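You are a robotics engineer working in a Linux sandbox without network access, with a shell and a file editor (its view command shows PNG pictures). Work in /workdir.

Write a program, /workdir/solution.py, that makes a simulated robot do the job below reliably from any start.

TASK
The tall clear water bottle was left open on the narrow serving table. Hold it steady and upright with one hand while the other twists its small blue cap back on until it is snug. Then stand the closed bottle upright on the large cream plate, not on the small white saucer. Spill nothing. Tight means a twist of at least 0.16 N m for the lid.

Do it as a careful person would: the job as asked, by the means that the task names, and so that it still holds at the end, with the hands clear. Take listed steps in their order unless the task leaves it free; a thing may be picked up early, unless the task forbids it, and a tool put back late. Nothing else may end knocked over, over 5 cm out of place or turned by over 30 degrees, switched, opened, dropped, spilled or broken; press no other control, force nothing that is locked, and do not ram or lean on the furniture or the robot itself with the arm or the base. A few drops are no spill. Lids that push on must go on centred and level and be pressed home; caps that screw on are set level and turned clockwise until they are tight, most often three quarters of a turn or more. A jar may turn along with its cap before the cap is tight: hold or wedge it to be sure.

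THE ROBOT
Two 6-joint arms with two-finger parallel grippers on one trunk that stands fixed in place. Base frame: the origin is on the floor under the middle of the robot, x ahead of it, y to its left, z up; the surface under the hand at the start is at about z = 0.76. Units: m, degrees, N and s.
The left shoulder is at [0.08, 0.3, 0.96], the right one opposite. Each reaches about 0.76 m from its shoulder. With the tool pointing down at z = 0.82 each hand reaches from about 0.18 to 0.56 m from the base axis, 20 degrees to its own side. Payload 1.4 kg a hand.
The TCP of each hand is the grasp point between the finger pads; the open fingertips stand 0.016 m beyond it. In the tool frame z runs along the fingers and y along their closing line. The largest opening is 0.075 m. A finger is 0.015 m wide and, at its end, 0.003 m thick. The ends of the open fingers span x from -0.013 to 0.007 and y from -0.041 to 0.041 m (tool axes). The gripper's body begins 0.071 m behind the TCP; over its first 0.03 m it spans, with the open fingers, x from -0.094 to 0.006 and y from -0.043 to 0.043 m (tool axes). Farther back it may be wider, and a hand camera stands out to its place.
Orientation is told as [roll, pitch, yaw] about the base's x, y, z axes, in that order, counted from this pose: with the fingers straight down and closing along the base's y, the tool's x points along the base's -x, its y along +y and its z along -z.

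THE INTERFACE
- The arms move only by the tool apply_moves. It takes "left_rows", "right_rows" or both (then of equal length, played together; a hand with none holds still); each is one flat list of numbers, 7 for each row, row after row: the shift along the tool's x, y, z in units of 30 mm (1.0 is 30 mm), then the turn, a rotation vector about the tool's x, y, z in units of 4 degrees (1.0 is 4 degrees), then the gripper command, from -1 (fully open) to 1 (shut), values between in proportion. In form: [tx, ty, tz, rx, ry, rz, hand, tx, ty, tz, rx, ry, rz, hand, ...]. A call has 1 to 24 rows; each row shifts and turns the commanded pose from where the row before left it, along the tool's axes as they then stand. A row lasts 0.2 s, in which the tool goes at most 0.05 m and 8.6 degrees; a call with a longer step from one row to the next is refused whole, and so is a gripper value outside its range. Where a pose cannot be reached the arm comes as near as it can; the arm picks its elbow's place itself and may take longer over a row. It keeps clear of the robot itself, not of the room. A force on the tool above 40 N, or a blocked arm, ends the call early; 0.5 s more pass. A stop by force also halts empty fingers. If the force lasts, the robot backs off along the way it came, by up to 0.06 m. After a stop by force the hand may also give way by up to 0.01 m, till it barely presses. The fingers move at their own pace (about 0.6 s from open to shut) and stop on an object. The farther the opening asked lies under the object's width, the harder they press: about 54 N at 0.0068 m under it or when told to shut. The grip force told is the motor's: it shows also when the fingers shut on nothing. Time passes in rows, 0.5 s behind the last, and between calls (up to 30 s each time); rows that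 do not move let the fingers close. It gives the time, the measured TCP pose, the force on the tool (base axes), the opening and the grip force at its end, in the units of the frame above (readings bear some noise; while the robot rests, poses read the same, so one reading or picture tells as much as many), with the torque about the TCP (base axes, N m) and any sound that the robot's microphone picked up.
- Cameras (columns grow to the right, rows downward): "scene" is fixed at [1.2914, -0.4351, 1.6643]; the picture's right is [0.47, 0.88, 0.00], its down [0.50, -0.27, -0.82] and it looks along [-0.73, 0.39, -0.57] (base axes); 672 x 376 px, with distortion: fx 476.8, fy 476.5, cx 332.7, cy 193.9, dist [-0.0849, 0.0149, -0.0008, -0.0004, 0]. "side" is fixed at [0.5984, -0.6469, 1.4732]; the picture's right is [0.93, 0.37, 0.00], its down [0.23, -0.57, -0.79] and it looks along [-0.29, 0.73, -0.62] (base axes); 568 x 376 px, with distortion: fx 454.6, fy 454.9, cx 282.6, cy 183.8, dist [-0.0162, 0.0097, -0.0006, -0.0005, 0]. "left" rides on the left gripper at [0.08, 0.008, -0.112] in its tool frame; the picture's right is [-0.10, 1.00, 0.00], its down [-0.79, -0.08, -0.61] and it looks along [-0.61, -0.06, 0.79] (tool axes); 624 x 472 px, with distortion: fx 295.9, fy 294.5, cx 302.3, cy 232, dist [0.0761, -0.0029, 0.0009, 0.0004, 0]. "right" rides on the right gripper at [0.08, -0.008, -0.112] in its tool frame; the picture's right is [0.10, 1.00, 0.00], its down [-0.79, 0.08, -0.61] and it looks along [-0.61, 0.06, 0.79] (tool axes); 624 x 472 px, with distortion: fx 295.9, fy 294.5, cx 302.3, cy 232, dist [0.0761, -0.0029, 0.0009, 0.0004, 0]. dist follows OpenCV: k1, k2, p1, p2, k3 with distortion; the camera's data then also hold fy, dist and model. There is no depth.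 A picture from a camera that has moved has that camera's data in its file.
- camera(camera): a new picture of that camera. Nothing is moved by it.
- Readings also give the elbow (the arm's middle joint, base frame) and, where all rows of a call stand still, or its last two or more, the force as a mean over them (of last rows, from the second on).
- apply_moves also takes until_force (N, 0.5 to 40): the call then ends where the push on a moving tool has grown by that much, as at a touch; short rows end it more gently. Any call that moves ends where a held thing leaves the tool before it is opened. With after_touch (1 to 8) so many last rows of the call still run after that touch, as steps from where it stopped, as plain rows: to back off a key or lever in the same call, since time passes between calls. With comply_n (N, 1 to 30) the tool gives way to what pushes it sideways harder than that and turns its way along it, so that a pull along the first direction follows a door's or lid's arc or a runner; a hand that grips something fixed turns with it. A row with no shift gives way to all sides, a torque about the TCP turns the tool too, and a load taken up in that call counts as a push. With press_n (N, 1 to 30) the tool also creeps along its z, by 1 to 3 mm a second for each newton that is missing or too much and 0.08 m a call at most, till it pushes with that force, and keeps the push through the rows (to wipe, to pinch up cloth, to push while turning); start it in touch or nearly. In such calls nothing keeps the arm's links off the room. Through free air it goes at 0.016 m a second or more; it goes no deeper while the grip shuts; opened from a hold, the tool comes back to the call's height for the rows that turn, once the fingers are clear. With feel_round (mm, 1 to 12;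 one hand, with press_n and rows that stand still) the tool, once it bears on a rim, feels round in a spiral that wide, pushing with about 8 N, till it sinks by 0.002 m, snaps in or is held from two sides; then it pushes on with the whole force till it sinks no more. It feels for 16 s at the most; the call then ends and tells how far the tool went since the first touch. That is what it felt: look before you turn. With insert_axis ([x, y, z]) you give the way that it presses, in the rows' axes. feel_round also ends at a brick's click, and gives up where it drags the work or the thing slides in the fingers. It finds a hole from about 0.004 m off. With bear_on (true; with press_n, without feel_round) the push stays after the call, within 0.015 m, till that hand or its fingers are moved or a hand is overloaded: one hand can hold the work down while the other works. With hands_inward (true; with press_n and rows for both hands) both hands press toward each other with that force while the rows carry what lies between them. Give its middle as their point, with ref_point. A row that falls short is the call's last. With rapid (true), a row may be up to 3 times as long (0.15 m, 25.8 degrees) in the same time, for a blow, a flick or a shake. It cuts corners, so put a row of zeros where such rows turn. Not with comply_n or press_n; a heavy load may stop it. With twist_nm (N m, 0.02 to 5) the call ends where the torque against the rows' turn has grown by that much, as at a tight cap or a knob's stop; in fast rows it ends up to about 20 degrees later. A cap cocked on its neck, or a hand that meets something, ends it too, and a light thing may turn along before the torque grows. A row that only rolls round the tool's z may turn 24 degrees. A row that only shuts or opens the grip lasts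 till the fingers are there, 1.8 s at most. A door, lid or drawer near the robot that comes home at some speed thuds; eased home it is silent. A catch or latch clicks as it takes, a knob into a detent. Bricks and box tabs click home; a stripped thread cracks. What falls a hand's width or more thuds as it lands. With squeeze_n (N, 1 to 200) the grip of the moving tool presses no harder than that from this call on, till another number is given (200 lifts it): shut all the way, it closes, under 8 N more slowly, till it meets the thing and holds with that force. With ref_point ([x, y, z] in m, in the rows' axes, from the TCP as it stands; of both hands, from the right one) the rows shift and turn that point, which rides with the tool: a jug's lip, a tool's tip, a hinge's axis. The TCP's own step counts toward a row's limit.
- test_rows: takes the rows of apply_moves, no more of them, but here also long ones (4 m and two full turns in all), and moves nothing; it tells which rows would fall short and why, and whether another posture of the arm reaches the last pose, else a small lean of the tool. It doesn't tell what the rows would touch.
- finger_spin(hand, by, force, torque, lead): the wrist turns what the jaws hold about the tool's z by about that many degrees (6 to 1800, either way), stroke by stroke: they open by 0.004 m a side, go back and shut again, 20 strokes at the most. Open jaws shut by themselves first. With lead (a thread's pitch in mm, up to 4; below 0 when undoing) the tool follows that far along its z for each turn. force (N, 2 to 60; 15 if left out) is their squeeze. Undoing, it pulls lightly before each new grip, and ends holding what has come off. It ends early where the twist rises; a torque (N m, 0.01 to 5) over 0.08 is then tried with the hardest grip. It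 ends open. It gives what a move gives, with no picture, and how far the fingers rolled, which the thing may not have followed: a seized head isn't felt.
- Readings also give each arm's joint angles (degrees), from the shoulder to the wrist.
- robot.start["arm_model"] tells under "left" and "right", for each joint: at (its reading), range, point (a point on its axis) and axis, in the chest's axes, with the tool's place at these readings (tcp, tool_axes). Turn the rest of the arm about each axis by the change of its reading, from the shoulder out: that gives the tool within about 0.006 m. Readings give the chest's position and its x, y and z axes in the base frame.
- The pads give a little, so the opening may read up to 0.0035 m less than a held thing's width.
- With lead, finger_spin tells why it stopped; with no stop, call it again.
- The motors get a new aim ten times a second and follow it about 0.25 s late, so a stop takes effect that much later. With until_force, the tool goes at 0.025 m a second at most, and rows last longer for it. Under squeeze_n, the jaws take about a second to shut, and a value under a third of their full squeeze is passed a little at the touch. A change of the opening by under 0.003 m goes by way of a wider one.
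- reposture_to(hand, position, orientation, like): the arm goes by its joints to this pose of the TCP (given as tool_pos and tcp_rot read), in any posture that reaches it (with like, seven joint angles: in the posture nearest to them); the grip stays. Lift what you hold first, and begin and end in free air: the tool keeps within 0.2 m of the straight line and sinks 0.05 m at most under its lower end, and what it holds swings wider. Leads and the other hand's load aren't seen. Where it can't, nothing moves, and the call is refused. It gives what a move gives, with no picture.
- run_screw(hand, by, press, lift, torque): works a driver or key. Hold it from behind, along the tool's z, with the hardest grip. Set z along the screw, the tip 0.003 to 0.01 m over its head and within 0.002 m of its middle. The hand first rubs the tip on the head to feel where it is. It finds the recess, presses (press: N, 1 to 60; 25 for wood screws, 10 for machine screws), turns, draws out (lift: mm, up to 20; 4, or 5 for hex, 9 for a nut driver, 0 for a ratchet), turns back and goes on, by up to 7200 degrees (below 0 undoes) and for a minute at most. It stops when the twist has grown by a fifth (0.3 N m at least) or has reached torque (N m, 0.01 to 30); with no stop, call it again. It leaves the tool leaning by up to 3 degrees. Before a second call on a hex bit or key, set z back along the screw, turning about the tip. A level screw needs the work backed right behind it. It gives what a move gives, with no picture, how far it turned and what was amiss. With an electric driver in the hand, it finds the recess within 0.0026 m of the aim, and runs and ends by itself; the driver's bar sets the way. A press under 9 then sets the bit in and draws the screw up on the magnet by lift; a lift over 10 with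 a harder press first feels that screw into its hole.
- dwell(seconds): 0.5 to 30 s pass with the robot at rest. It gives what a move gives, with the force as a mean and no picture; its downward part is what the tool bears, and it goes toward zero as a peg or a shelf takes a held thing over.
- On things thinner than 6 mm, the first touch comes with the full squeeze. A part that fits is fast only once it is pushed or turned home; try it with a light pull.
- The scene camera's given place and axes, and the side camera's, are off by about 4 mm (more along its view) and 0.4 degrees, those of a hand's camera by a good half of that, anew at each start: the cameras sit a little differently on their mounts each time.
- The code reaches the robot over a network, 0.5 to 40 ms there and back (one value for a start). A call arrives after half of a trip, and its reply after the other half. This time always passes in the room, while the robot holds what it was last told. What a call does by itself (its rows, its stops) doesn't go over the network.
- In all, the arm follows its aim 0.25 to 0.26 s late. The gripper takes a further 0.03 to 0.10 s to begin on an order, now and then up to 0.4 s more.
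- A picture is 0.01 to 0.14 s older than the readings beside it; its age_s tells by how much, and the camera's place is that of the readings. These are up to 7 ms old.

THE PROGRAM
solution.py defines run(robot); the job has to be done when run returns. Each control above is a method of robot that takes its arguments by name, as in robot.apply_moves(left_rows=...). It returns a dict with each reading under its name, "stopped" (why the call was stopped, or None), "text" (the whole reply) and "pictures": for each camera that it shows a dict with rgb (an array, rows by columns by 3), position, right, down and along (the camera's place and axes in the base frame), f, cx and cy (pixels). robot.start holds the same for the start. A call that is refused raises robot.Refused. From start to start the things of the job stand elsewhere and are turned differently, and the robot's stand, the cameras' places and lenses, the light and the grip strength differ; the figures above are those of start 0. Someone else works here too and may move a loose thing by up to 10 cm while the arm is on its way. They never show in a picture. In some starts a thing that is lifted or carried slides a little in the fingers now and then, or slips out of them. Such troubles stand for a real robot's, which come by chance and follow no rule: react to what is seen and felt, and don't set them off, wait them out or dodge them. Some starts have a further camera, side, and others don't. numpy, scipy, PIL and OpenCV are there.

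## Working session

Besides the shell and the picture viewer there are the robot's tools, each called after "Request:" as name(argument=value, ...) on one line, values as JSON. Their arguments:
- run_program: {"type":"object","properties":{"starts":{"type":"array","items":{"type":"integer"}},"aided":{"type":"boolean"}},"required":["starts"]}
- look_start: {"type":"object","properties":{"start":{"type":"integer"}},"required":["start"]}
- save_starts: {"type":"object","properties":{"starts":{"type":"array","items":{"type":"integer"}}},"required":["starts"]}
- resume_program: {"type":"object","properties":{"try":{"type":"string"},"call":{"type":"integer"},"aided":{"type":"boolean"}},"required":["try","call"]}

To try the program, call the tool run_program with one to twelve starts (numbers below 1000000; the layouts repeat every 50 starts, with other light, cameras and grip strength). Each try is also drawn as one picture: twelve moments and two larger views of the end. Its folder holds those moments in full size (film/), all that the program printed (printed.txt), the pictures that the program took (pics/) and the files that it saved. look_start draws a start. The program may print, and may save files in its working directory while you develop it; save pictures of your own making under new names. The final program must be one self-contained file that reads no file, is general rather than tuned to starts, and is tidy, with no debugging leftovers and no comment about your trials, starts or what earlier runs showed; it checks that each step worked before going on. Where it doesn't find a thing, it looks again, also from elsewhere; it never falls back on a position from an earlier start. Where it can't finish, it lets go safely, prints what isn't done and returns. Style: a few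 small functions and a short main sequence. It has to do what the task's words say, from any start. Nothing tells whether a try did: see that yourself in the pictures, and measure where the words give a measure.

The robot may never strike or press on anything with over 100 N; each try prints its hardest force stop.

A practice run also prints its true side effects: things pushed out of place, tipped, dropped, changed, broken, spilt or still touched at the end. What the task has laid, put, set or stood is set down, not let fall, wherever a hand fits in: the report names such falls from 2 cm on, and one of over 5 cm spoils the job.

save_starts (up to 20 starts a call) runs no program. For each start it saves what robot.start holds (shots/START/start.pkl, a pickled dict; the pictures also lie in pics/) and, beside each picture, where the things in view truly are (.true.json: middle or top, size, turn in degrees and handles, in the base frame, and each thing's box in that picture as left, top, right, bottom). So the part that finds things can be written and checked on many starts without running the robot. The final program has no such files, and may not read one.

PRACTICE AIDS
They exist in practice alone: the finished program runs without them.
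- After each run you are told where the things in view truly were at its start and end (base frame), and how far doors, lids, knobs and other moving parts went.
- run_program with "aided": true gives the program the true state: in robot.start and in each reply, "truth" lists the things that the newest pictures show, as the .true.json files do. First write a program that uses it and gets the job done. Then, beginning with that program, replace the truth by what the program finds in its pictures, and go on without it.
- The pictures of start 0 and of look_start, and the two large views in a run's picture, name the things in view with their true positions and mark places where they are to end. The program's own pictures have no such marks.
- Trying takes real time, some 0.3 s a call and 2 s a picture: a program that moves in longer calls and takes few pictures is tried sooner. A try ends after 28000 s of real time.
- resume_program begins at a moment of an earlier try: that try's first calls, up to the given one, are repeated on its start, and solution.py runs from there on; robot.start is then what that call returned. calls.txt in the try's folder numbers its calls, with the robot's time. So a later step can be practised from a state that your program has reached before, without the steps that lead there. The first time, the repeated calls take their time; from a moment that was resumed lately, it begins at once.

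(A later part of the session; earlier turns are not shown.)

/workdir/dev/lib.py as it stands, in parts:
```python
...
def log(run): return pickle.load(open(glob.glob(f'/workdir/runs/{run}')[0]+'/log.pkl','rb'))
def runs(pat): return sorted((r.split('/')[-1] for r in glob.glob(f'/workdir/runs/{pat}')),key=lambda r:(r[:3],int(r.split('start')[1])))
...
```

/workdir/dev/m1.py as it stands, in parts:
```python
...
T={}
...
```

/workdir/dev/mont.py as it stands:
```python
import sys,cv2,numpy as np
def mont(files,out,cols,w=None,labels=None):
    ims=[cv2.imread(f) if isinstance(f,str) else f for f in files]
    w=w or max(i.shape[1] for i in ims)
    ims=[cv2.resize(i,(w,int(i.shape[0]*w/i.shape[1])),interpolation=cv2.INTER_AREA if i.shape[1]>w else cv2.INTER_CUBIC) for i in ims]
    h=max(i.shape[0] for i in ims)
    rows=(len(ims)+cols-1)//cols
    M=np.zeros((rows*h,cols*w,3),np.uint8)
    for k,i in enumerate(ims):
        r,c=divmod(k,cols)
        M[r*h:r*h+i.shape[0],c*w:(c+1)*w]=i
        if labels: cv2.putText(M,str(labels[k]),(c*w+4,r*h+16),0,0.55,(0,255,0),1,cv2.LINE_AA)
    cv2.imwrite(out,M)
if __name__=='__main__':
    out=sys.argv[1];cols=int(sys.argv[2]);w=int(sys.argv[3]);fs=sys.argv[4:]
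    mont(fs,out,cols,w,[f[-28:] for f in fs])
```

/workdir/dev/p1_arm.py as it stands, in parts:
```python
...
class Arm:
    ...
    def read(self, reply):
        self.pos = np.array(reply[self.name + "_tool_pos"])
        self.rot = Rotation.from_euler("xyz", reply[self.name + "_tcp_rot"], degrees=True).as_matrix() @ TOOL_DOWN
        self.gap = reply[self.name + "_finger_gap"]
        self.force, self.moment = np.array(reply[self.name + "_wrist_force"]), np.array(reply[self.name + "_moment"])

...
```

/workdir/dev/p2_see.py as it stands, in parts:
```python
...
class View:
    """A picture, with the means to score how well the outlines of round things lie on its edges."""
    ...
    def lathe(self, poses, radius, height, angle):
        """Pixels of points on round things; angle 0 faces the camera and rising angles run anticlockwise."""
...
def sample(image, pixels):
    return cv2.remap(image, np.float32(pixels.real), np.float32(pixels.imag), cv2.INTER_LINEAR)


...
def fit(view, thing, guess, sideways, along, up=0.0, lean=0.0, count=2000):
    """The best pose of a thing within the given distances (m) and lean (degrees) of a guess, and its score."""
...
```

```bash
cd /workdir/dev; cat p3_job.py
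```

```text
# ---------------------------------------------------------------- finding

STATIONS = [("right", 45, 62), ("right", 10, 70), ("right", -25, 72), ("left", -45, 60), ("left", 0, 72),
            ("left", 45, 84), ("left", 90, 84), ("left", 20, 62), ("left", -25, 84),
            ("right", -45, 62), ("right", -10, 60), ("right", 25, 84)]


def park(arm, yaw=None, pitch=70):
    """Raise the hand above everything and draw it in; there its reading shows what it is commanded to."""
    if arm.aim[2] < 1.02:
        arm.move(arm.aim + 0.03 * UP, arm.aim_rot, speed=0.08)
        arm.move(at_height(arm.aim, 1.05), facing(yaw_of(arm.aim_rot), min(65, pitch_of(arm.aim_rot) + 25)))
    yaw = {"left": 0, "right": -20}[arm.name] if yaw is None else yaw
    arm.move(arm.polar(0.25, yaw, 1.08), facing(yaw, pitch), speed=0.24)
    if np.linalg.norm(arm.aim - arm.pos) > 0.009 or np.linalg.norm(angles(arm.aim_rot @ arm.rot.T)) > 2:
        note('RESYNC',arm.name,mm(arm.aim-arm.pos),show=True) #D
        arm.aim, arm.aim_rot = arm.pos, arm.rot
        arm.move(arm.goal)


def survey(arms, things):
    """Look over the table with the given arms, from one station after another, until the things are found."""
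    views = fixed_views(arms[0].robot)
    stations = [(arm, yaw, pitch) for name, yaw, pitch in STATIONS for arm in arms if arm.name == name]
    for count, (arm, yaw, pitch) in enumerate(stations, 1):
        park(arm, yaw, pitch)
        views.append(arm.look())
        if count >= 2 * len(arms) + 1:
            places = [locate(views, thing) for thing in things]
            if all(place is not None for place in places):
                for arm in arms:
                    park(arm)
                return places
    raise Trouble("not everything was found on the table")


def table_spots(bottle, cap, plate):
    """Free places that must be on the table, since they lie between things that stand on it."""
    shares = np.linspace(0, 1, 16)
    ends = [plate + 0.06 * heading(yaw) for yaw in range(0, 360, 45)]
    spots = [(1 - a) * (bottle + b * (cap - bottle)) + a * end for a in shares for b in shares[:12:2] for end in ends]
    return [spot for spot in np.unique(np.round(spots, 2), axis=0) if apart(spot, plate) > 0.16]


def best_spot(spots, cost, allowed=lambda spot: True):
    spot = next((spot for spot in sorted(spots, key=cost) if allowed(spot)), None)
    if spot is None:
        raise Trouble("no free place is within reach")
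    return spot


# ---------------------------------------------------------------- the bottle

GRIP_HEIGHT, GRIP_PITCH, STAND_OFF = 0.093, 17, 0.11
BOTTLE_HEIGHT, BOTTLE_WEIGHT, PLATE_FLOOR = 0.213, 4.4, TABLE + 0.007


def side_yaw(arm, foot, back):
    """The heading for holding a bottle at this place with room before the trunk to come from so far back, or None."""
    grip = at_height(foot, TABLE + GRIP_HEIGHT)
    for offset in (0, 15, -15, 30, -30, 45, -45, 60, -60):
        yaw = arm.bearing(foot) + offset
        way, rot = heading(yaw), facing(yaw, GRIP_PITCH)
        heel = grip - (back + 0.12) * way
        if apart(heel, arm.base) > 0.19 and (heel[0] > 0.215 or abs(heel[1]) > 0.3) and all(
                arm.reaches(p, rot) for p in (grip + 0.05 * UP + 0.015 * way, grip - back * way, grip - back * way + 0.04 * UP)):
            return yaw
    return None


def side_grip(pose, yaw, back):
    """The tool pose that is square to the bottle and so far short of holding it."""
    tilt = Rotation.align_vectors(axis_of(pose), UP)[0].as_matrix()
    return pose[:3] + tilt @ (GRIP_HEIGHT * UP - back * heading(yaw)), tilt @ facing(yaw, GRIP_PITCH)


def holds_bottle(arm):
    """Whether the fingers are on the bottle's body, about where they first gripped it."""
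    return arm.grip > 0 and 0.057 < arm.gap < 0.068 and arm.grip_height < arm.first_height + 0.02


def take_bottle(arm, foot):
    """Close in on the bottle from the side, steering by the hand's camera, and grip it."""
    yaw = side_yaw(arm, foot, STAND_OFF)
    if yaw is None:
        raise Trouble("the bottle is out of reach")
    away = -STAND_OFF * heading(yaw)
    arm.fingers(-1)
    arm.move(at_height(foot + 1.3 * away, 1.02), facing(yaw, 55))
    seen = locate([arm.look()] + fixed_views(arm.robot), bottle_from_afar, near=foot)
    note('hover',arm.name,seen if seen is None else mm(seen-foot),SPY.tr()) #D
    if seen is not None and apart(seen, foot) > 0.045:
        raise Trouble("the bottle has been moved")
    arm.reach(at_height(foot + 1.15 * away, TABLE + GRIP_HEIGHT + 0.035), facing(yaw, GRIP_PITCH + 5))
    pose, score = fit(arm.look(), bottle_close, np.r_[foot, 0, 0], 0.05, 0.05, 0.045, 7, count=5000)
    note('first',score,mm(pose[:3]-foot),np.degrees(pose[3:]).round(1),SPY.tr()) #D
    for back in (0.085, 0.055, 0.055, 0.055):
        if score < 0.5:
            break
        arm.reach(*side_grip(pose, yaw, back), speed=0.08)
        before, (pose, score) = pose, fit(arm.look(), bottle_close, pose, 0.015, 0.02, 0.015, 4)
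        note('close',score,mm(pose[:3]-foot),np.degrees(pose[3:]).round(1),SPY.tr()) #D
        if back < 0.06 and score >= 0.5 and abs((pose - before)[:3] @ heading(yaw + 90)) < 0.002:
            arm.reach(*side_grip(pose, yaw, 0.03), speed=0.05)
            arm.reach(*side_grip(pose, yaw, 0), speed=0.05)
            note('before',SPY.tr()) #D
            arm.fingers(1, squeeze_n=40)
            arm.first_height = arm.grip_height = arm.pos[2] - TABLE
            note('grip',arm.gap*1e3,mm(arm.pos),SPY.tr()) #D
            if holds_bottle(arm):
                return
            break
    let_go(arm)
    raise Trouble("the bottle was not gripped")


def let_go(arm):
    """Open the hand and draw it back from the bottle."""
    arm.fingers(-1)
    arm.move(arm.aim - 0.075 * heading(yaw_of(arm.aim_rot)) + 0.005 * UP, arm.aim_rot, speed=0.06)


def watch_grip(arm):
    """See by its label whether the bottle has slid down in the fingers, and note how high it is held now."""
    axis, slid = arm.rot @ facing(0, GRIP_PITCH)[2], arm.grip_height - arm.first_height
    guess = np.r_[arm.pos - (GRIP_HEIGHT + slid + 0.017) * axis, axis[:2] / axis[2]]
    pose, score = fit(arm.look(), bottle_close, guess, 0.006, 0.009, 0.021, 4, count=800)
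    seen = (arm.pos - pose[:3]) @ axis_of(pose) - GRIP_HEIGHT
    note('watch',score,m1(seen),m1(slid),'true',m1(arm.pos[2]-arm.first_height-(truth('b')[2]-.1065)),show=bool(score<.5 or seen>slid+.008)) #D
    if score > 0.5 and seen > slid + 0.008:
        arm.grip_height = arm.first_height + seen


def carry(arm, spot, lift=0.028):
    """Bring the held bottle to hang over a spot, in short steps. If it slides down, lift it anew."""
    yaw = side_yaw(arm, spot, 0.075)
    if yaw is None:
        raise Trouble("the place for the bottle is out of reach")
    rot = turn((yaw - yaw_of(arm.goal_rot)) * UP) @ arm.goal_rot
    for _ in range(40):
        height, gap = TABLE + arm.grip_height + lift, arm.gap
        length, degrees, along = arm.arc(at_height(arm.goal, height), arm.goal_rot, at_height(spot, height), rot)
        hanging = arm.load and arm.goal[2] > height - 0.001
        if hanging and length < 0.001:
            return
        share = 1 / np.ceil(max(length / 0.045, degrees / 12)) if hanging else 0
        stop = arm.bear(*along(share), BOTTLE_WEIGHT, 3 if hanging else 5)
        note('carry',round(share,2),mm(arm.pos-arm.goal),'lag',mm(arm.aim-arm.pos),arm.gap*1e3,SPY.tr()) #D
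        if arm.gap < 0.015:
            break
        if arm.pos[2] > height + 0.022 or arm.gap < gap - 0.004:
            midway, midway_rot = along(share / 2)
            unload(arm, at_height(midway, arm.pos[2] - 0.005), midway_rot)
            arm.grip_height = arm.pos[2] - TABLE
            note('SLID',mm(arm.grip_height-arm.first_height),arm.gap*1e3,SPY.tr(),show=True) #D
        elif stop:
            raise Trouble(stop)
        elif arm.gap > 0.057:
            watch_grip(arm)
    raise Trouble("the bottle slipped out of the hand")


def unload(arm, pos, rot):
    """Go down to a pose, and lower still until the bottle stands and no longer pulls the hand down."""
    for _ in range(4):
        if not arm.bear(pos, rot, 0, 6) and arm.pos[2] > pos[2]:
            return
        pos = at_height(pos, min(pos[2], arm.pos[2] - 0.005))


def set_down(arm, level=TABLE):
    """Stand the bottle on what is under it; a hand that has lost it stays at its height."""
    height = level + arm.grip_height if arm.gap > 0.015 else arm.pos[2]
    unload(arm, at_height(arm.goal, height - 0.003), arm.goal_rot)
    arm.grip_height = arm.pos[2] - level
    note('set down',mm(arm.pos-arm.goal),mm(arm.grip_height-arm.first_height),arm.gap*1e3,SPY.tr()) #D


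# ---------------------------------------------------------------- the cap

PINCH, FINGERTIP = np.array([-0.002, 0, 0.010]), np.array([0.007, 0, 0.016])
SEAT_DEPTH, TIGHT, OVER_BOTTLE = 0.0065, 0.33, 1.03


def steepest(arm, points, flattest=42):
    """The steepest pitch at which the hand reaches all these points."""
    return next((pitch for pitch in range(90, flattest, -4)
                 if all(arm.reaches(point, facing(arm.bearing(point), pitch), 2) for point in points)), flattest)


def pinch(foot, rot, clearance):
    """Where the tool is when its pads are beside a cap and its tips so far above the cap's lower rim."""
    return at_height(foot - rot @ PINCH, foot[2] + clearance - (rot @ FINGERTIP)[2])


def holds_cap(arm):
    return arm.grip > 0 and 0.026 < arm.gap < 0.036


def take_cap(arm, foot, most_pitch):
    """Come down on the cap, steering by the hand's camera, pinch it and lift it."""
    yaw = arm.bearing(foot)
    arm.pitch = min(most_pitch, steepest(arm, [foot + 0.015 * (UP + heading(yaw)), foot + 0.08 * UP]))
    rot = facing(yaw, arm.pitch)
    arm.fingers(-1)
    arm.move(pinch(foot, rot, 0.12) - 0.04 * heading(yaw), facing(yaw, max(arm.pitch, 55)))
    seen = locate([arm.look()], cap_lying, near=foot)
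    note('cap hover',arm.pitch,seen if seen is None else mm(seen-foot),SPY.tr()) #D
    if seen is None or apart(seen, foot) > 0.045:
        raise Trouble("the cap has been moved")
    pose = np.r_[seen, 0, 0]
    for clearance, window in ((0.06, 0.035), (0.025, 0.012), (0.016, 0.006)):
        arm.reach(pinch(pose[:3], rot, clearance), rot, speed=0.1)
        pose, score = fit(arm.look(), cap_lying, pose * [1, 1, 1, 0, 0], window, window, window, 6)
        note('cap',score,mm(pose[:3]-foot),np.degrees(pose[3:]).round(1),SPY.tr()) #D
        if score < 0.62:
            raise Trouble("the cap has been moved")
    arm.reach(pinch(pose[:3], rot, 0.003), speed=0.04)
    arm.glide(arm.aim - 0.006 * UP, arm.aim_rot, speed=0.02)
    note('cap low',mm(arm.pos-pinch(pose[:3], rot, 0)),SPY.tr()) #D
    arm.fingers(1, squeeze_n=20)
    note('cap grip',arm.gap*1e3,SPY.tr()) #D
    arm.move(arm.goal + 0.04 * UP, speed=0.06)
    if not holds_cap(arm):
        raise Trouble("the cap was not gripped")


def find_cap_in_hand(arm, view):
    """The middle of the held cap's lower rim, in the tool's axes."""
    guess = arm.pos - pinch(np.zeros(3), arm.rot, 0.004)
    pose, score = fit(view, cap_held, np.r_[guess, 0, 0], 0.004, 0.006, 0.007)
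    note('in hand',score,m1(pose[:3]-guess),SPY.tr()) #D
    if score < 0.3 or not holds_cap(arm):
        raise Trouble("the cap slipped in the hand")
    return arm.rot.T @ (pose[:3] - arm.pos)


def find_mouth(view, thing, guess, sideways, up):
    pose, score = fit(view, thing, np.r_[guess, 0, 0], sideways, sideways, up, count=int(600 + 100000 * sideways))
    note(thing.__name__,score,m1(pose[:3]-guess)) #D
    if score < 0.4:
        raise Trouble("the bottle's neck is not where it should be")
    return pose[:3]


def hover(arm, mouth):
    """Bring the cap down to just over the mouth. Returns where it is held and the pose to command for landing."""
    for window, height in ((0.03, 0.028), (0.012, 0.014), (0.006, None)):
        view = arm.look()
        held, mouth = find_cap_in_hand(arm, view), find_mouth(view, neck_open, mouth, window, 0.7 * window)
        if height:
            arm.reach(mouth - arm.goal_rot @ held + height * UP, speed=0.06)
    return held, arm.aim + mouth - arm.pos - arm.rot @ held


def land(arm, aim):
    """Come down at a place until the cap is borne, always from the same side so that friction errs alike."""
    top = aim + 0.012 * UP
    corners = [arm.aim, at_height(arm.aim, top[2]), top + 0.01 * heading(arm.bearing(aim) + 135), top, aim]
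    arm.play([(pos, arm.aim_rot) for a, b in zip(corners, corners[1:]) for pos in np.linspace(a, b, 4)[1:]])
    for _ in range(7):
        height = arm.pos[2]
        arm.glide(arm.aim - 0.004 * UP, arm.aim_rot, speed=0.025)
        if height - arm.pos[2] < 0.0015:
            return
    raise Trouble("the cap was lowered and met nothing")


def next_offset(misses):
    """Given the seen offsets (ahead, aside) from the mouth at which the cap stayed on the rim, the likeliest one to fit."""
    grid = np.mgrid[-4:4.1:0.25, -3:3.1:0.25].reshape(2, -1).T / 1000

    def fits(offsets):
        return np.exp(-(np.linalg.norm(grid[:, None] - offsets, axis=2) / 0.0011) ** 4)

    odds = (4 + (((grid - [0.0005, 0]) / [0.0012, 0.0007]) ** 2).sum(1)) ** -3 * np.prod(1 - 0.9 * fits(misses), axis=1)
    return grid[np.argmax(fits(grid) @ odds)]


def seat_cap(arm, mouth):
    """Set the cap down on the mouth again and again, mending its place, until it sinks in. Returns the mouth."""
    held, aim = hover(arm, mouth)
    axes = turn(yaw_of(arm.goal_rot) * UP)[:, :2]
    aim, rim, misses = aim + axes @ [0.002, 0.001] + 0.004 * UP, 0, []
    while len(misses) < 16 and holds_cap(arm):
        land(arm, aim)
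        cap = arm.pos + arm.rot @ held
        if arm.pos[2] < rim - 0.004:
            note('SEATED after',len(misses),'want',m1(want),SPY.tr(),show=True) #D
            return find_mouth(arm.look(), neck_capped, cap + SEAT_DEPTH * UP, 0.004, 0.004)
        pose, score = fit(arm.look(), cap_on_rim, np.r_[cap, 0, 0], 0.004, 0.006, 0.007, 9, count=1500)
        note('rest',score,'off',fmt(np.degrees(pose[3:])@axes[:2],1),'true',m1((truth('c')-truth('b'))@axes),'moved',m1(pose[:3]-cap),SPY.tr()) #D
        if score < 0.4:
            raise Trouble("the cap is not seen on the mouth")
        held, rim = arm.rot.T @ (pose[:3] - arm.pos), arm.pos[2]
        misses.append(np.degrees(pose[3:]) / 1000 @ axes[:2])
        aim = at_height(aim + axes @ (next_offset(misses) - misses[-1]), arm.aim[2] + 0.008)
        want=next_offset(misses) #D
    raise Trouble("the cap did not go onto the neck")


def stroke_ends(arm, mouth, pitch, other_yaw):
    """The headings from and to which the hand can turn the cap while it stays clear of the other hand."""
    ends, least, most = [], other_yaw + min(60, 2 * (90 - pitch)), other_yaw + 125
    for step in (5, -5):
        yaw = middle = arm.bearing(mouth)
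        while abs(yaw - middle) < 70 and (yaw < most if step > 0 else yaw > least) and arm.reaches(
                pinch(mouth, rot := facing(yaw + step, pitch), -0.008), rot, 3):
            yaw += step
        ends.append(yaw)
    return ends


def swing(arm, centre, degrees, sink=0.0, **options):
    """Turn the hand about the upright line through a point."""
    shares = np.linspace(0, 1, int(abs(degrees) / 6.5) + 2)[1:]
    return arm.play([(centre + turn(s * degrees * UP) @ (arm.aim - centre) - s * sink * UP, turn(s * degrees * UP) @ arm.aim_rot)
                     for s in shares], **options)


def stroke(arm, mouth, end):
    """Turn the held cap clockwise up to a heading and let go of it. Returns the angle and whether it is tight."""
    begin = yaw_of(arm.rot)
    resisted = swing(arm, mouth, min(end - yaw_of(arm.aim_rot), 0), 0.002, twist_nm=0.22)
    ms=[arm.moment[2]] #D
    for _ in range(7 if resisted else 0):
        if arm.moment[2] < TIGHT:
            swing(arm, mouth, -2.5)
            ms.append(arm.moment[2]) #D
    result = begin - yaw_of(arm.rot), bool(resisted and arm.moment[2] >= TIGHT)
    note('stroke',bool(resisted),result[0],ms,arm.gap*1e3,SPY.tr(),show=result[1]) #D
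    arm.glide(arm.pos, arm.rot)
    arm.fingers(-0.4)
    return result


def regrip(arm, mouth, yaw, pitch):
    """Turn the open hand back to a heading, centre it on the cap and pinch. Returns the mouth."""
    arm.glide(pinch(mouth, rot := facing(yaw_of(arm.rot), pitch), -0.003), rot, speed=0.06)
    swing(arm, mouth, yaw - yaw_of(rot))
    rot = facing(yaw, pitch)
    for window in (0.016, 0.01, 0.008, 0.008):
        mouth = find_mouth(arm.look(), neck_capped, mouth, window, window)
        if np.linalg.norm(pinch(mouth, rot, -0.005) - arm.pos) < 0.002:
            break
        arm.reach(pinch(mouth, rot, -0.005), rot, speed=0.04)
    arm.fingers(1, squeeze_n=20)
    if not holds_cap(arm):
        raise Trouble("the cap was not gripped again")
    return arm.pos - pinch(np.zeros(3), arm.rot, -0.005)


# ---------------------------------------------------------------- the job

class Job:
    """The steps of the job, and what is known of its state."""

    def __init__(self, robot):
        self.robot, self.left, self.right = robot, Arm(robot, "left"), Arm(robot, "right")
        self.cap = self.plate = self.spots = self.mouth = None
        self.turned, self.tight, self.done = 0.0, False, False

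    def next_step(self):
        if not holds_bottle(self.left):
            return self.hold_bottle
        if self.tight:
            return self.stand_on_plate
        if self.mouth is not None:
            return self.tighten_cap
        return self.put_cap_on if holds_cap(self.right) else self.fetch_cap

    def work_spot(self, bottle, allowed=lambda spot: True):
        """The place for the bottle at which the right hand turns best and still has room to pick up the cap."""
        left, right = self.left, self.right

        def room(spot):
            return (spot - right.base) @ heading(right.bearing(self.cap) + 90)

        def cost(spot):
            return (max(apart(spot, right.base), 0.36) + 0.1 * apart(spot, left.base) + 3 * max(0.14 - room(spot), 0)
                    + 0.04 * (spot is not bottle))

        handy = [spot for spot in self.spots if 0.37 < apart(spot, left.base) < 0.64]
        return best_spot(handy + [bottle], cost, lambda spot: room(spot) > 0.1 and allowed(spot))

    def look_round(self):
        """Find the things that the job still needs. Returns the bottle's place."""
        arms = [self.right, self.left]
        for arm in arms:
            park(arm)
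        if self.mouth is not None or holds_cap(self.right):
            return survey(arms, [bottle_from_afar])[0]
        bottle, self.cap, self.plate = survey(arms, [bottle_from_afar, cap_lying, plate_lying])
        self.spots = table_spots(bottle, self.cap, self.plate)
        note('survey',mm((bottle-truth('b'))[:2]),mm((self.cap-truth('c'))[:2]),mm((self.plate-truth('p'))[:2])) #D
        return bottle

    def hold_bottle(self):
        """Get the bottle into the left hand; the right hand first passes it along if it stands out of reach."""
        left, right = self.left, self.right
        if left.grip > 0:
            bottle = at_height(left.goal, TABLE)
            let_go(left)
        else:
            bottle = self.look_round()
        if side_yaw(left, bottle, STAND_OFF) is None and not holds_cap(right):
            spot = self.work_spot(bottle, lambda spot: spot is not bottle and side_yaw(right, spot, 0.075) is not None)
            take_bottle(right, bottle)
            try:
                carry(right, spot + at_height(right.goal - bottle, 0))
            finally:
                set_down(right)
                let_go(right)
            park(right)
            bottle = spot
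        take_bottle(left, bottle)

    def fetch_cap(self):
        """Bring the bottle to where it is out of the right hand's way and pick up the cap."""
        left, right, bottle = self.left, self.right, at_height(self.left.goal, TABLE)
        if self.cap is None:
            self.cap = survey([right], [cap_lying])[0]
        spot = self.work_spot(bottle)
        if apart(spot, bottle) > 0.015:
            carry(left, spot)
            return set_down(left)
        cap, self.cap = self.cap, None
        take_cap(right, cap, steepest(right, [at_height(bottle + 0.015 * heading(right.bearing(bottle)), OVER_BOTTLE)]))

    def put_cap_on(self):
        """Lift the cap straight up, bring it across to the bottle and seat it."""
        right, mouth = self.right, at_height(self.left.pos, TABLE + BOTTLE_HEIGHT)
        above = at_height(right.aim, OVER_BOTTLE)
        right.move(above, facing(right.bearing(above), min(right.pitch, steepest(right, [above], 26))))
        rot = facing(right.bearing(mouth), right.pitch)
        right.reach(at_height(mouth - rot @ PINCH, OVER_BOTTLE), rot)
        self.mouth, self.turned = seat_cap(right, mouth), 0.0

    def tighten_cap(self):
        """Turn the seated cap stroke by stroke until the wrist feels that it is tight."""
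        right, left_yaw = self.right, yaw_of(self.left.rot)
        ends = {pitch: stroke_ends(right, self.mouth, pitch, left_yaw) for pitch in range(90, 41, -6)}
        pitch = max(ends, key=lambda pitch: min(ends[pitch][0] - ends[pitch][1], 110) + 0.5 * pitch)
        note('ranges',pitch,np.round(ends[pitch]),left_yaw) #D
        if holds_cap(right):
            self.turned += stroke(right, self.mouth, stroke_ends(right, self.mouth, right.pitch, left_yaw)[1])[0]
        else:
            rot = facing(right.bearing(self.mouth), pitch)
            right.reach(pinch(self.mouth, rot, 0.04), rot)
            self.mouth = find_mouth(right.look(), neck_capped, self.mouth, 0.02, 0.015)
        while self.turned < 720:
            self.mouth = regrip(right, self.mouth, ends[pitch][0], pitch)
            angle, resisted = stroke(right, self.mouth, ends[pitch][1])
            self.turned += max(angle, 10)
            if resisted and self.turned > 170:
                note('turned',self.turned,show=True) #D
                self.tight = True
                return park(right)
        raise Trouble("the cap does not get tight")

    def stand_on_plate(self):
        """Carry the bottle until it is seen to hang over the middle of the plate, set it down and let go."""
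        left = self.left
        for _ in range(4):
            plate = locate(fixed_views(self.robot), plate_lying, near=self.plate)
            note('plate',plate if plate is None else mm((plate-truth('p'))[:2]),mm((truth('b')-truth('p'))[:2]),SPY.tr()) #D
            self.plate = survey([self.right], [plate_lying])[0] if plate is None else plate
            if apart(left.goal, self.plate) < 0.015:
                break
            carry(left, self.plate, 0.042)
        set_down(left, PLATE_FLOOR)
        height = PLATE_FLOOR + left.first_height
        foot = at_height(left.pos, height - GRIP_HEIGHT)
        let_go(left)
        left.move(at_height(left.goal, height + 0.01))
        pose, score = fit(left.look(), bottle_close, np.r_[foot, 0, 0], 0.025, 0.025, 0.025, 7, count=4000)
        note('end',score,np.degrees(pose[3:]).round(1),mm((truth('b')-truth('p'))[:2]),SPY.tr(),show=True) #D
        if score < 0.5:
            raise Trouble("the bottle is not seen standing on the plate")
        self.done = True

    def back_off(self):
        """After a step has failed, put down a bottle that still hangs and bring the right hand clear."""
        left, right = self.left, self.right
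        if left.load:
            set_down(left)
            let_go(left)
            park(left)
        if self.mouth is not None and not self.tight:
            right.fingers(-0.4)
        if holds_cap(right):
            right.move(right.aim + 0.03 * UP, right.aim_rot, speed=0.06)
        else:
            park(right)

    def leave(self):
        """Put down the cap if it is still held, and bring both hands clear."""
        left, right = self.left, self.right
        if holds_cap(right):
            spot = best_spot(self.spots, lambda spot: apart(spot, right.base) - 3 * min(apart(spot, left.pos), 0.15))
            rot = facing(right.bearing(spot), right.pitch)
            right.move(pinch(spot, rot, 0.04), rot)
            right.move(pinch(spot, rot, -0.01), speed=0.03)
            right.fingers(-1)
        if left.grip > 0:
            let_go(left)
        for arm in (right, left):
            park(arm)


def attempt(robot, step):
    """Run a step and tell whether it worked."""
    try:
        step()
    except (Trouble, robot.Refused) as trouble:
        print("Trouble:", trouble)
        note('TROUBLE',trouble,SPY.tr(),show=True) #D
        return False
    return True


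def run(robot):
    job, troubles = Job(robot), 0
    for _ in range(40):
        if not attempt(robot, job.next_step()):
            troubles += 1
            attempt(robot, job.back_off)
        if job.done or troubles == 10:
            break
    attempt(robot, job.leave)
    fixed_views(robot);note('time',SPY.last['time'],show=True) #D
    print("Done." if job.done else "Not done: the bottle is not on the plate" + ("." if job.tight else " and its cap is not tight."))
```

```bash
cd /workdir/dev; cat dbg.py lib.py build.sh t38.py show.py; ls; ls ../runs | tail -20
```

```text
# ======== development wrapper (not part of the final program)
import pickle, sys, traceback
def fmt(v,n=3): return np.array2string(np.asarray(v,float),precision=n,suppress_small=True,floatmode='fixed',separator=',',max_line_width=200).replace(' ','')
SPY=None
class Spy:
    def __init__(s,robot):
        s.robot=robot; s.start=robot.start; s.Refused=robot.Refused; s.log=[]; s.T={}; s.last=robot.start; s.n=0; s.calls=[]
        s.take(robot.start)
    def take(s,r):
        for t in r.get('truth') or []: s.T[t['name']]=t
    def who(s):
        f=sys._getframe(2);n=[]
        while f and len(n)<8:
            n.append(f.f_code.co_name);f=f.f_back
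        return [x for x in n if x not in('look','play','glide','move','reach','fingers','call','<listcomp>','<genexpr>','<lambda>','fixed_views')][0]
    def __getattr__(s,name):
        def call(*a,**k):
            r=getattr(s.robot,name)(*a,**k); s.take(r); s.n+=1; who=s.who()
            if name=='camera':
                r2=dict(r);r2['reply']={x:y for x,y in s.last.items() if x not in('pictures','arm_model')};r2['T']=dict(s.T);r2['n']=s.n
                s.log.append((who,k['camera'],r2))
            else:
                s.last=r; s.calls.append((s.n,who,name,k,{x:y for x,y in r.items() if x not in('pictures','text')}))
                t=[l for l in r['text'].split('\n') if not l.startswith(('left','right','chest','time','stops so','stopped in'))]
                t+=[l[:40] for l in r['text'].split('\n') if 'out of reach' in l]
                if r['stopped'] and 'torque grew' not in r['stopped']: t.append(r['stopped'][:70])
                if t: note('TEXT',who,t,show=True)
            return r
        return call
    def tr(s):
        return ' '.join(f"{k}{mm(s.T[n]['centre'])}t{s.T[n].get('tilt')}"+(f"y{s.T[n].get('yaw'):.0f}" if k=='C' else '') for k,n in(('B','water bottle'),('C','lid')) if n in s.T)
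LOGF=open('notes.txt','w',buffering=1)
def note(*a,show=False):
  for f in [LOGF]+[sys.stdout]*show:
    print(f"[{SPY.n} p{len(SPY.log)-1}]",*[fmt(x) if isinstance(x,np.ndarray) else (round(float(x),2) if isinstance(x,(float,np.floating)) else x) for x in a],file=f)
def truth(name): return np.array(SPY.T.get({'b':'water bottle','c':'lid','p':'side plate'}[name],{'centre':[0,0,0]})['centre'])
def mm(v): return fmt(np.asarray(v)*1e3,0).replace('.','')
def m1(v): return fmt(np.asarray(v)*1e3,1)
real_run=run
def run(robot):
    global SPY
    SPY=Spy(robot)
    try: real_run(SPY)
    except Exception: traceback.print_exc(file=sys.stdout)
    finally:
        pickle.dump(SPY.log,open('log.pkl','wb')); pickle.dump((SPY.calls,{k:v for k,v in robot.start.items() if k!='pictures'}),open('calls.pkl','wb'))
import os
os.environ['OMP_NUM_THREADS']=os.environ['OPENBLAS_NUM_THREADS']='1'
import sys,pickle,glob,time; sys.path.insert(0,'/workdir/dev')
for f in ('p0_head','p1_arm','p2_see'): exec(compile(open(f'/workdir/dev/{f}.py').read(),f,'exec'))
from mont import mont
import geo
def fmt(v,n=3): return np.array2string(np.asarray(v,float),precision=n,suppress_small=True,floatmode='fixed',separator=',',max_line_width=200).replace(' ','')
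class Rec(View):
    def match(s,c,*a,**k):
        s.curves.append(c); return View.match(s,c,*a,**k)
def curves(view,thing,pose):
    r=Rec(view.lens); r.curves=[]; thing(r,pose[None],1); return r.curves
def draw(view,items,box=None,S=2,gamma=.65,rad=1.5):
    im=cv2.resize(view.lens['rgb'][:,:,::-1].copy(),None,fx=S,fy=S,interpolation=cv2.INTER_CUBIC)
    im=(255*(im/255)**gamma).astype(np.uint8)
    for cs,col in items:
      for c in cs:
        for z in c.ravel():
            if abs(z)<5000: cv2.circle(im,(int(((z.real+.5)*S-.5)*16),int(((z.imag+.5)*S-.5)*16)),int(rad*16),col,-1,cv2.LINE_AA,4)
    if box is not None:
        P=300*S;im=cv2.copyMakeBorder(im,P,P,P,P,0);b=[int(np.clip(x,-290,900))*S+P for x in box];im=im[b[1]:b[3],b[0]:b[2]]
    return im
def around(view,p,w,h=None):
    z=view.lathe(np.r_[p[:3],0,0][None],0,0,[0])[0,0];h=h or w;return (z.real-w,z.imag-h,z.real+w,z.imag+h)
def log(run): return pickle.load(open(glob.glob(f'/workdir/runs/{run}')[0]+'/log.pkl','rb'))
def runs(pat): return sorted((r.split('/')[-1] for r in glob.glob(f'/workdir/runs/{pat}')),key=lambda r:(r[:3],int(r.split('start')[1])))
NAME={'b':'water bottle','c':'lid','p':'side plate'}
#!/bin/sh
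cd /workdir/dev; cat p0_head.py p1_arm.py p2_see.py p3_job.py $1 dbg.py > ../solution.py; python -c "import ast;ast.parse(open('/workdir/solution.py').read())"
from lib import *
exec(open('p3_job.py').read())
ims=[];lab=[]
for run,ids in (('041_start196',[14]),('041_start176',[13,15,18,51,55]),('041_start153',[14,44,65]),('041_start152',[13,50]),('041_start194',[13]),('041_start163',[13,50,60])):
  L=log(run)
  for i in ids:
    who,cam,r=L[i]
    if who!='watch_grip': print(run,i,who); continue
    v=View(r['pictures'][cam]); rep=r['reply']
    pos=np.array(rep[cam+'_tool_pos']);rot=Rotation.from_euler('xyz',rep[cam+'_tcp_rot'],degrees=True).as_matrix()@TOOL_DOWN
    axis=rot@facing(0,GRIP_PITCH)[2]
    guess=np.r_[pos-(GRIP_HEIGHT+.017)*axis,axis[:2]/axis[2]]
    pose,sc=fit(v,bottle_close,guess,.006,.009,.021,4,count=800)
    ims.append(draw(v,[(curves(v,bottle_close,pose),(0,255,0))],(140,0,480,400),S=2,rad=3)); lab.append(f"{run[-3:]} {i} {sc:.2f} {((pos-pose[:3])@axis_of(pose)-GRIP_HEIGHT)*1e3:.0f}")
mont(ims,'o.png',5,320,lab)
import sys,pickle; sys.path.insert(0,'/workdir/dev')
from mont import mont
run=sys.argv[1]; cols=int(sys.argv[2]); w=int(sys.argv[3]); sel=sys.argv[4:]
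L=pickle.load(open(f'{run}/log.pkl','rb'))
idx=[i for i in range(len(L)) if not sel or str(i) in sel or L[i][0] in sel]
print([(i,L[i][0],L[i][1]) for i in range(len(L))])
mont([L[i][2]['pictures'][L[i][1]]['rgb'][:,:,::-1].copy() for i in idx],'/workdir/dev/o.png',cols,w,[f'{i} {L[i][0]} {L[i][1]}' for i in idx])
b.png
bak1
bak2
base0.py
build.sh
crop.py
dbg.py
e1.py
e10.py
e11.py
e2.py
e3.py
e4.py
e5.py
e6.py
e7.py
e8.py
e9.py
f1.py
geo.py
grid.py
kin.py
lib.py
m1.py
m2.py
mont.py
o.png
o2.png
p0_head.py
p1_arm.py
p2_see.py
p3_job.py
p3_old.py
rect.py
sc0.png
sc1.png
sc2.png
sd0.png
show.py
sight.pkl
t1.py
t10.py
t11.py
t12.py
t13.py
t14.py
t15.py
t16.py
t2.py
t20.py
t21.py
t22.py
t23.py
t24.py
t25.py
t26.py
t27.py
t28.py
t29.py
t3.py
t30.py
t31.py
t32.py
t33.py
t34.py
t35.py
t36.py
t37.py
t38.py
t4.py
t5.py
t6.py
t7.py
t8.py
t9.py
v1.py
x_hop.py
x_side.py
x_test.py
032_start151
033_start154
034_start151
035_start151
036_start151
037_start151
038_start152
039_start151
039_start152
039_start153
039_start154
039_start163
039_start174
040_start151
041_start152
041_start153
041_start163
041_start176
041_start194
041_start196
```

```bash
cd /workdir/dev; timeout 300 python t38.py; ls ../runs/041_start196; cat ../runs/041_start196/notes.txt | cut -c1-220
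```

```text
041_start153 44 stand_on_plate
calls.pkl
calls.txt
film
film.png
log.pkl
notes.txt
pics
printed.txt
solution.py
[20 p6] survey [1,-1] [15,-6] [-11,-2]
[25 p9] hover left [-5,-6,0] B[467,14,866]t0 C[617,62,766]t0y-45
[28 p10] first 0.67 [-13,1,7] [1.800,-0.700] B[467,14,866]t0 C[617,62,766]t0y-45
[31 p11] close 0.64 [-17,2,5] [3.300,-2.300] B[467,14,866]t0 C[617,62,766]t0y-45
[35 p12] close 0.54 [3,-15,12] [1.900,0.600] B[467,14,866]t0 C[617,62,766]t0y-45
[39 p13] close 0.55 [3,-14,13] [0.900,1.500] B[467,14,866]t0 C[617,62,766]t0y-45
[45 p13] before B[469,14,866]t0 C[617,62,766]t0y-45
[46 p13] grip 61.1 [474,3,866] B[467,13,867]t1 C[617,62,766]t0y-45
[47 p13] carry 0 [1,1,-10] lag [10,-9,42] 61.0 B[466,12,883]t2 C[617,62,766]t0y-45
[48 p14] watch 0.43 2.9 0.0 true 1.2
[49 p14] carry 0.33 [0,-0,-9] lag [11,-8,38] 61.0 B[444,39,885]t2 C[617,62,766]t0y-45
[50 p15] watch 0.43 2.8 0.0 true 0.7
[51 p15] carry 0.5 [1,1,-6] lag [9,-8,32] 61.0 B[423,67,888]t2 C[617,62,766]t0y-45
[52 p16] watch 0.53 5.2 0.0 true 0.0
[53 p16] carry 1.0 [-0,0,-6] lag [9,-7,27] 61.0 B[400,93,889]t2 C[617,62,766]t0y-45
[54 p17] watch 0.55 4.6 0.0 true -0.6
[55 p17] set down [-1,1,2] -1 61.0 B[399,93,867]t1 C[617,62,766]t0y-45
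[59 p18] cap hover 42 None B[399,93,867]t1 C[617,62,766]t0y-45
[59 p18] TROUBLE the cap has been moved B[399,93,867]t1 C[617,62,766]t0y-45
[75 p24] cap hover 42 [-7,28,0] B[400,93,867]t1 C[617,62,766]t0y-45
[79 p24] TROUBLE the right hand did not get to its place B[400,93,867]t1 C[617,62,766]t0y-45
[95 p30] cap hover 42 None B[400,93,867]t1 C[617,62,766]t0y-45
[95 p30] TROUBLE the cap has been moved B[400,93,867]t1 C[617,62,766]t0y-45
[111 p36] cap hover 42 None B[400,93,867]t1 C[617,62,766]t0y-45
[111 p36] TROUBLE the cap has been moved B[400,93,867]t1 C[617,62,766]t0y-45
[127 p42] cap hover 42 None B[400,93,867]t1 C[617,62,766]t0y-45
[127 p42] TROUBLE the cap has been moved B[400,93,867]t1 C[617,62,766]t0y-45
[143 p48] cap hover 42 [-19,19,0] B[400,93,867]t1 C[617,62,766]t0y-45
[147 p48] TROUBLE the right hand did not get to its place B[400,93,867]t1 C[617,62,766]t0y-45
[163 p54] cap hover 42 None B[400,92,867]t0 C[617,62,766]t0y-45
[163 p54] TROUBLE the cap has been moved B[400,92,867]t0 C[617,62,766]t0y-45
[179 p60] cap hover 42 [-19,18,0] B[400,92,867]t0 C[617,62,766]t0y-45
[183 p60] TROUBLE the right hand did not get to its place B[400,92,867]t0 C[617,62,766]t0y-45
[199 p66] cap hover 42 None B[400,92,867]t0 C[617,62,766]t0y-45
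[199 p66] TROUBLE the cap has been moved B[400,92,867]t0 C[617,62,766]t0y-45
[215 p72] cap hover 42 [-27,12,0] B[400,92,867]t0 C[617,62,766]t0y-45
[220 p73] cap 0.94 [-39,6,17] [-4.000,0.500] B[400,92,867]t0 C[617,62,766]t0y-45
[225 p74] cap 0.92 [-48,2,16] [-4.200,0.000] B[400,92,867]t0 C[617,62,766]t0y-45
[229 p75] cap 0.91 [-50,-0,16] [-4.100,-0.100] B[400,92,867]t0 C[617,62,766]t0y-45
[234 p75] cap low [-0,1,1] B[400,92,867]t0 C[617,62,766]t0y-45
[235 p75] cap grip 30.7 B[400,92,867]t0 C[617,61,767]t0y-45
[241 p76] in hand 0.52 [-1.2,-0.5,2.4] B[400,92,867]t0 C[413,77,1003]t1y-30
[241 p76] neck_open 0.57 [-10.5,16.5,15.3]
[245 p77] in hand 0.64 [-1.0,-0.5,2.0] B[400,92,867]t0 C[405,95,1008]t0y-30
[245 p77] neck_open 0.61 [-1.0,-0.3,-0.5]
[250 p78] in hand 0.49 [-0.9,-0.4,2.2] B[400,92,867]t0 C[403,94,993]t1y-30
[250 p78] neck_open 0.42 [0.2,0.1,0.6]
[258 p79] rest 0.41 off [8.2,3.6] true [8.6,2.3] moved [1.7,2.4,-1.4] B[400,92,867]t0 C[404,100,980]t2y-29
[263 p80] rest 0.3 off [0.9,16.5] true [0.7,-0.7] moved [-2.1,-3.1,-2.8] B[400,92,867]t0 C[401,92,973]t0y-30
[263 p80] TROUBLE the cap is not seen on the mouth B[400,92,867]t0 C[401,92,973]t0y-30
[265 p80] TEXT leave ['right hand out of reach, approached as f']
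[266 p80] TEXT leave ['right hand out of reach, approached as f']
[267 p80] TEXT leave ['heard: thud']
[268 p80] TEXT let_go ['heard: thud']
[272 p80] RESYNC right [-10,-2,-6]
[278 p82] time 434.4
```

View /workdir/dev/o.png

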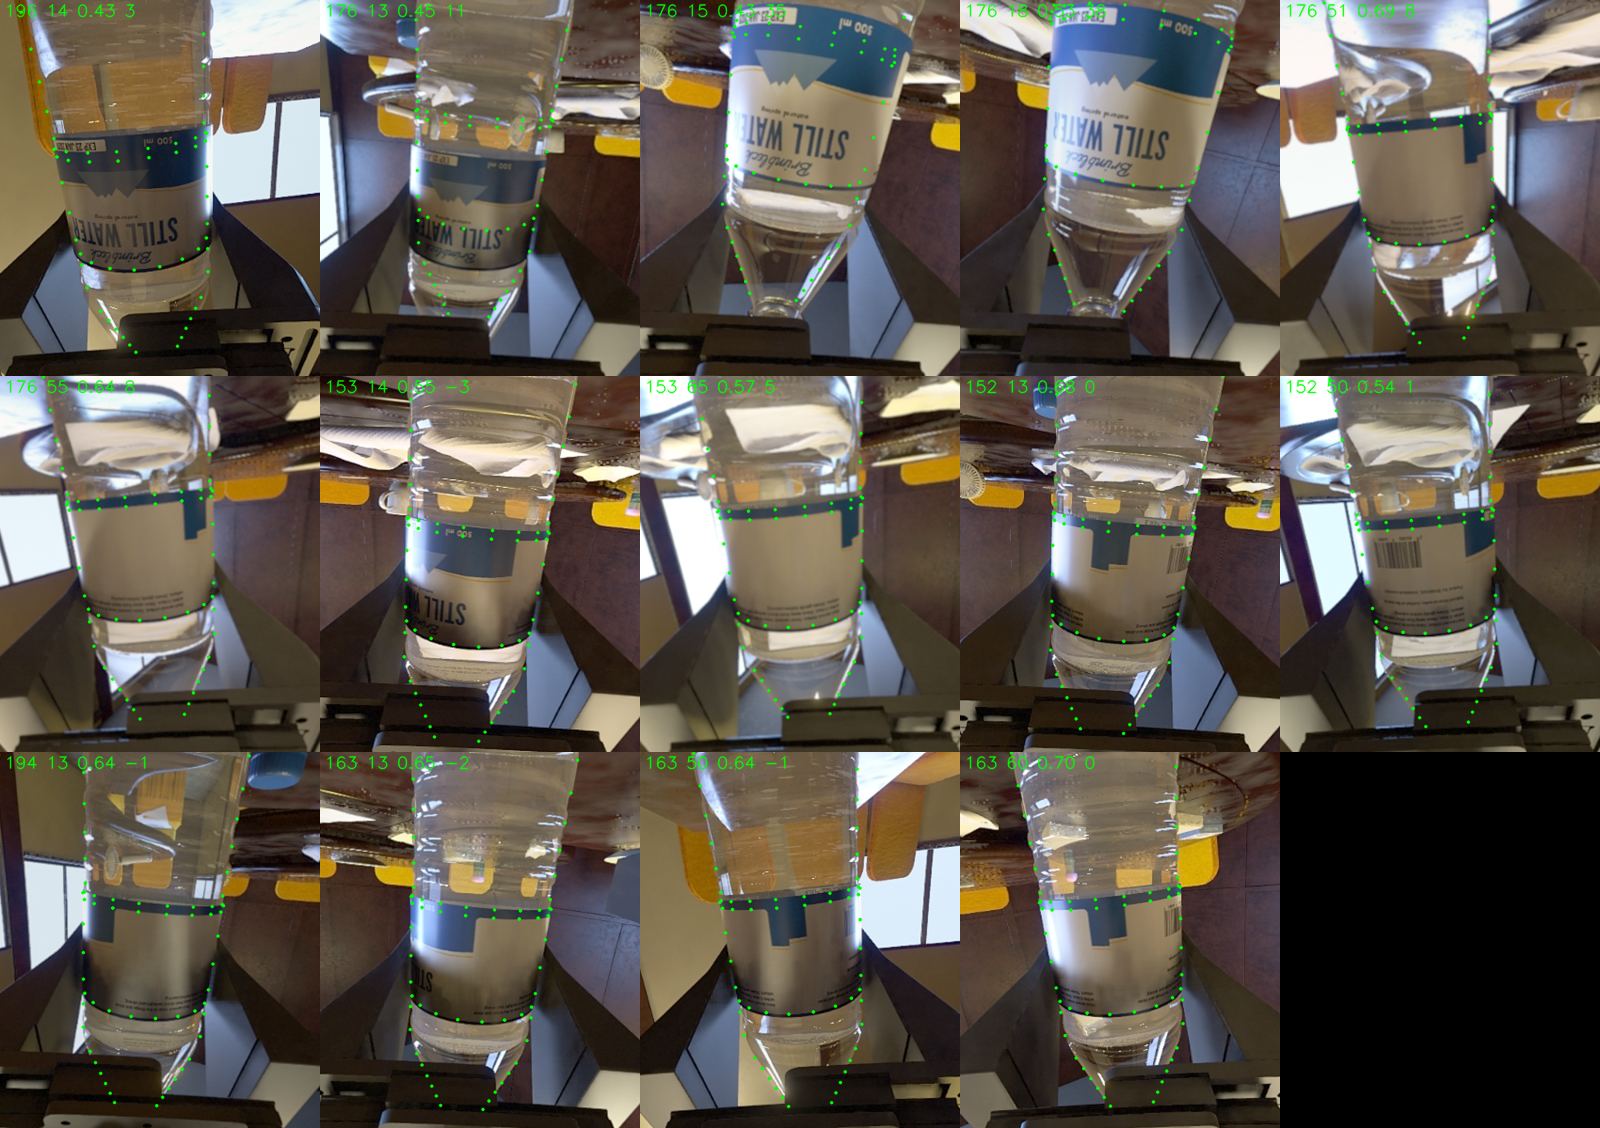

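```bash
cd /workdir/dev; cat > t39.py <<'E'
from lib import *
exec(open('p3_job.py').read())
ims=[];lab=[]
for run in runs('041_*')+runs('039_*'):
  L=log(run)
  ids=[i for i,(w,c,r) in enumerate(L) if w=='take_bottle' and c in('left','right')]
  print(run,ids)
  for i in ids[3:4]:
    who,cam,r=L[i]
    v=View(r['pictures'][cam]); T=r['T']['water bottle']; foot=np.array(T['centre'])-[0,0,.1065]
    pose,sc=fit(v,bottle_close,np.r_[foot,0,0],.04,.04,.045,7,count=6000)
    H,A=np.mgrid[0.125:0.045:-0.00025,-80:80:0.5]
    px=v.lathe(pose[None],0.0315,H.ravel(),A.ravel()).reshape(H.shape)
    im=sample(v.lens['rgb'],px)[:,:,::-1].copy(); im=(255*(im/255)**.6).astype(np.uint8)
    for h in (0.061,0.064,0.078,0.1075): y=int((0.125-h)/0.00025); im[y,:20]=(0,0,255); im[y,-20:]=(0,0,255)
    ims.append(im); lab.append(f"{run[-3:]} {i} {sc:.2f}")
mont(ims,'o.png',4,400,lab)
E
timeout 500 python t39.py
```

```text
041_start152 [7, 10, 11, 12, 18, 21, 22, 23]
041_start153 [7, 10, 11, 12, 18, 21, 22, 23, 53, 56, 57, 58]
041_start163 [7, 10, 11, 12, 17, 20, 21, 22]
041_start176 [7, 10, 11, 12, 23, 26, 27, 28, 29]
041_start194 [7, 10, 11, 12, 28, 31, 32, 33]
041_start196 [7, 10, 11, 12, 13]
039_start151 [7, 10, 11, 12]
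039_start152 [7, 10, 11, 12, 13, 16, 17, 18]
039_start153 [7, 10, 11, 12, 13, 14, 17, 18, 19, 47, 50, 51, 52, 62, 65, 66, 67, 77, 80, 81, 82]
039_start154 [7, 10, 11, 12]
039_start163 [7, 17, 27, 37, 47, 57, 67, 77, 87, 97]
039_start174 [7, 10, 11, 12]
```

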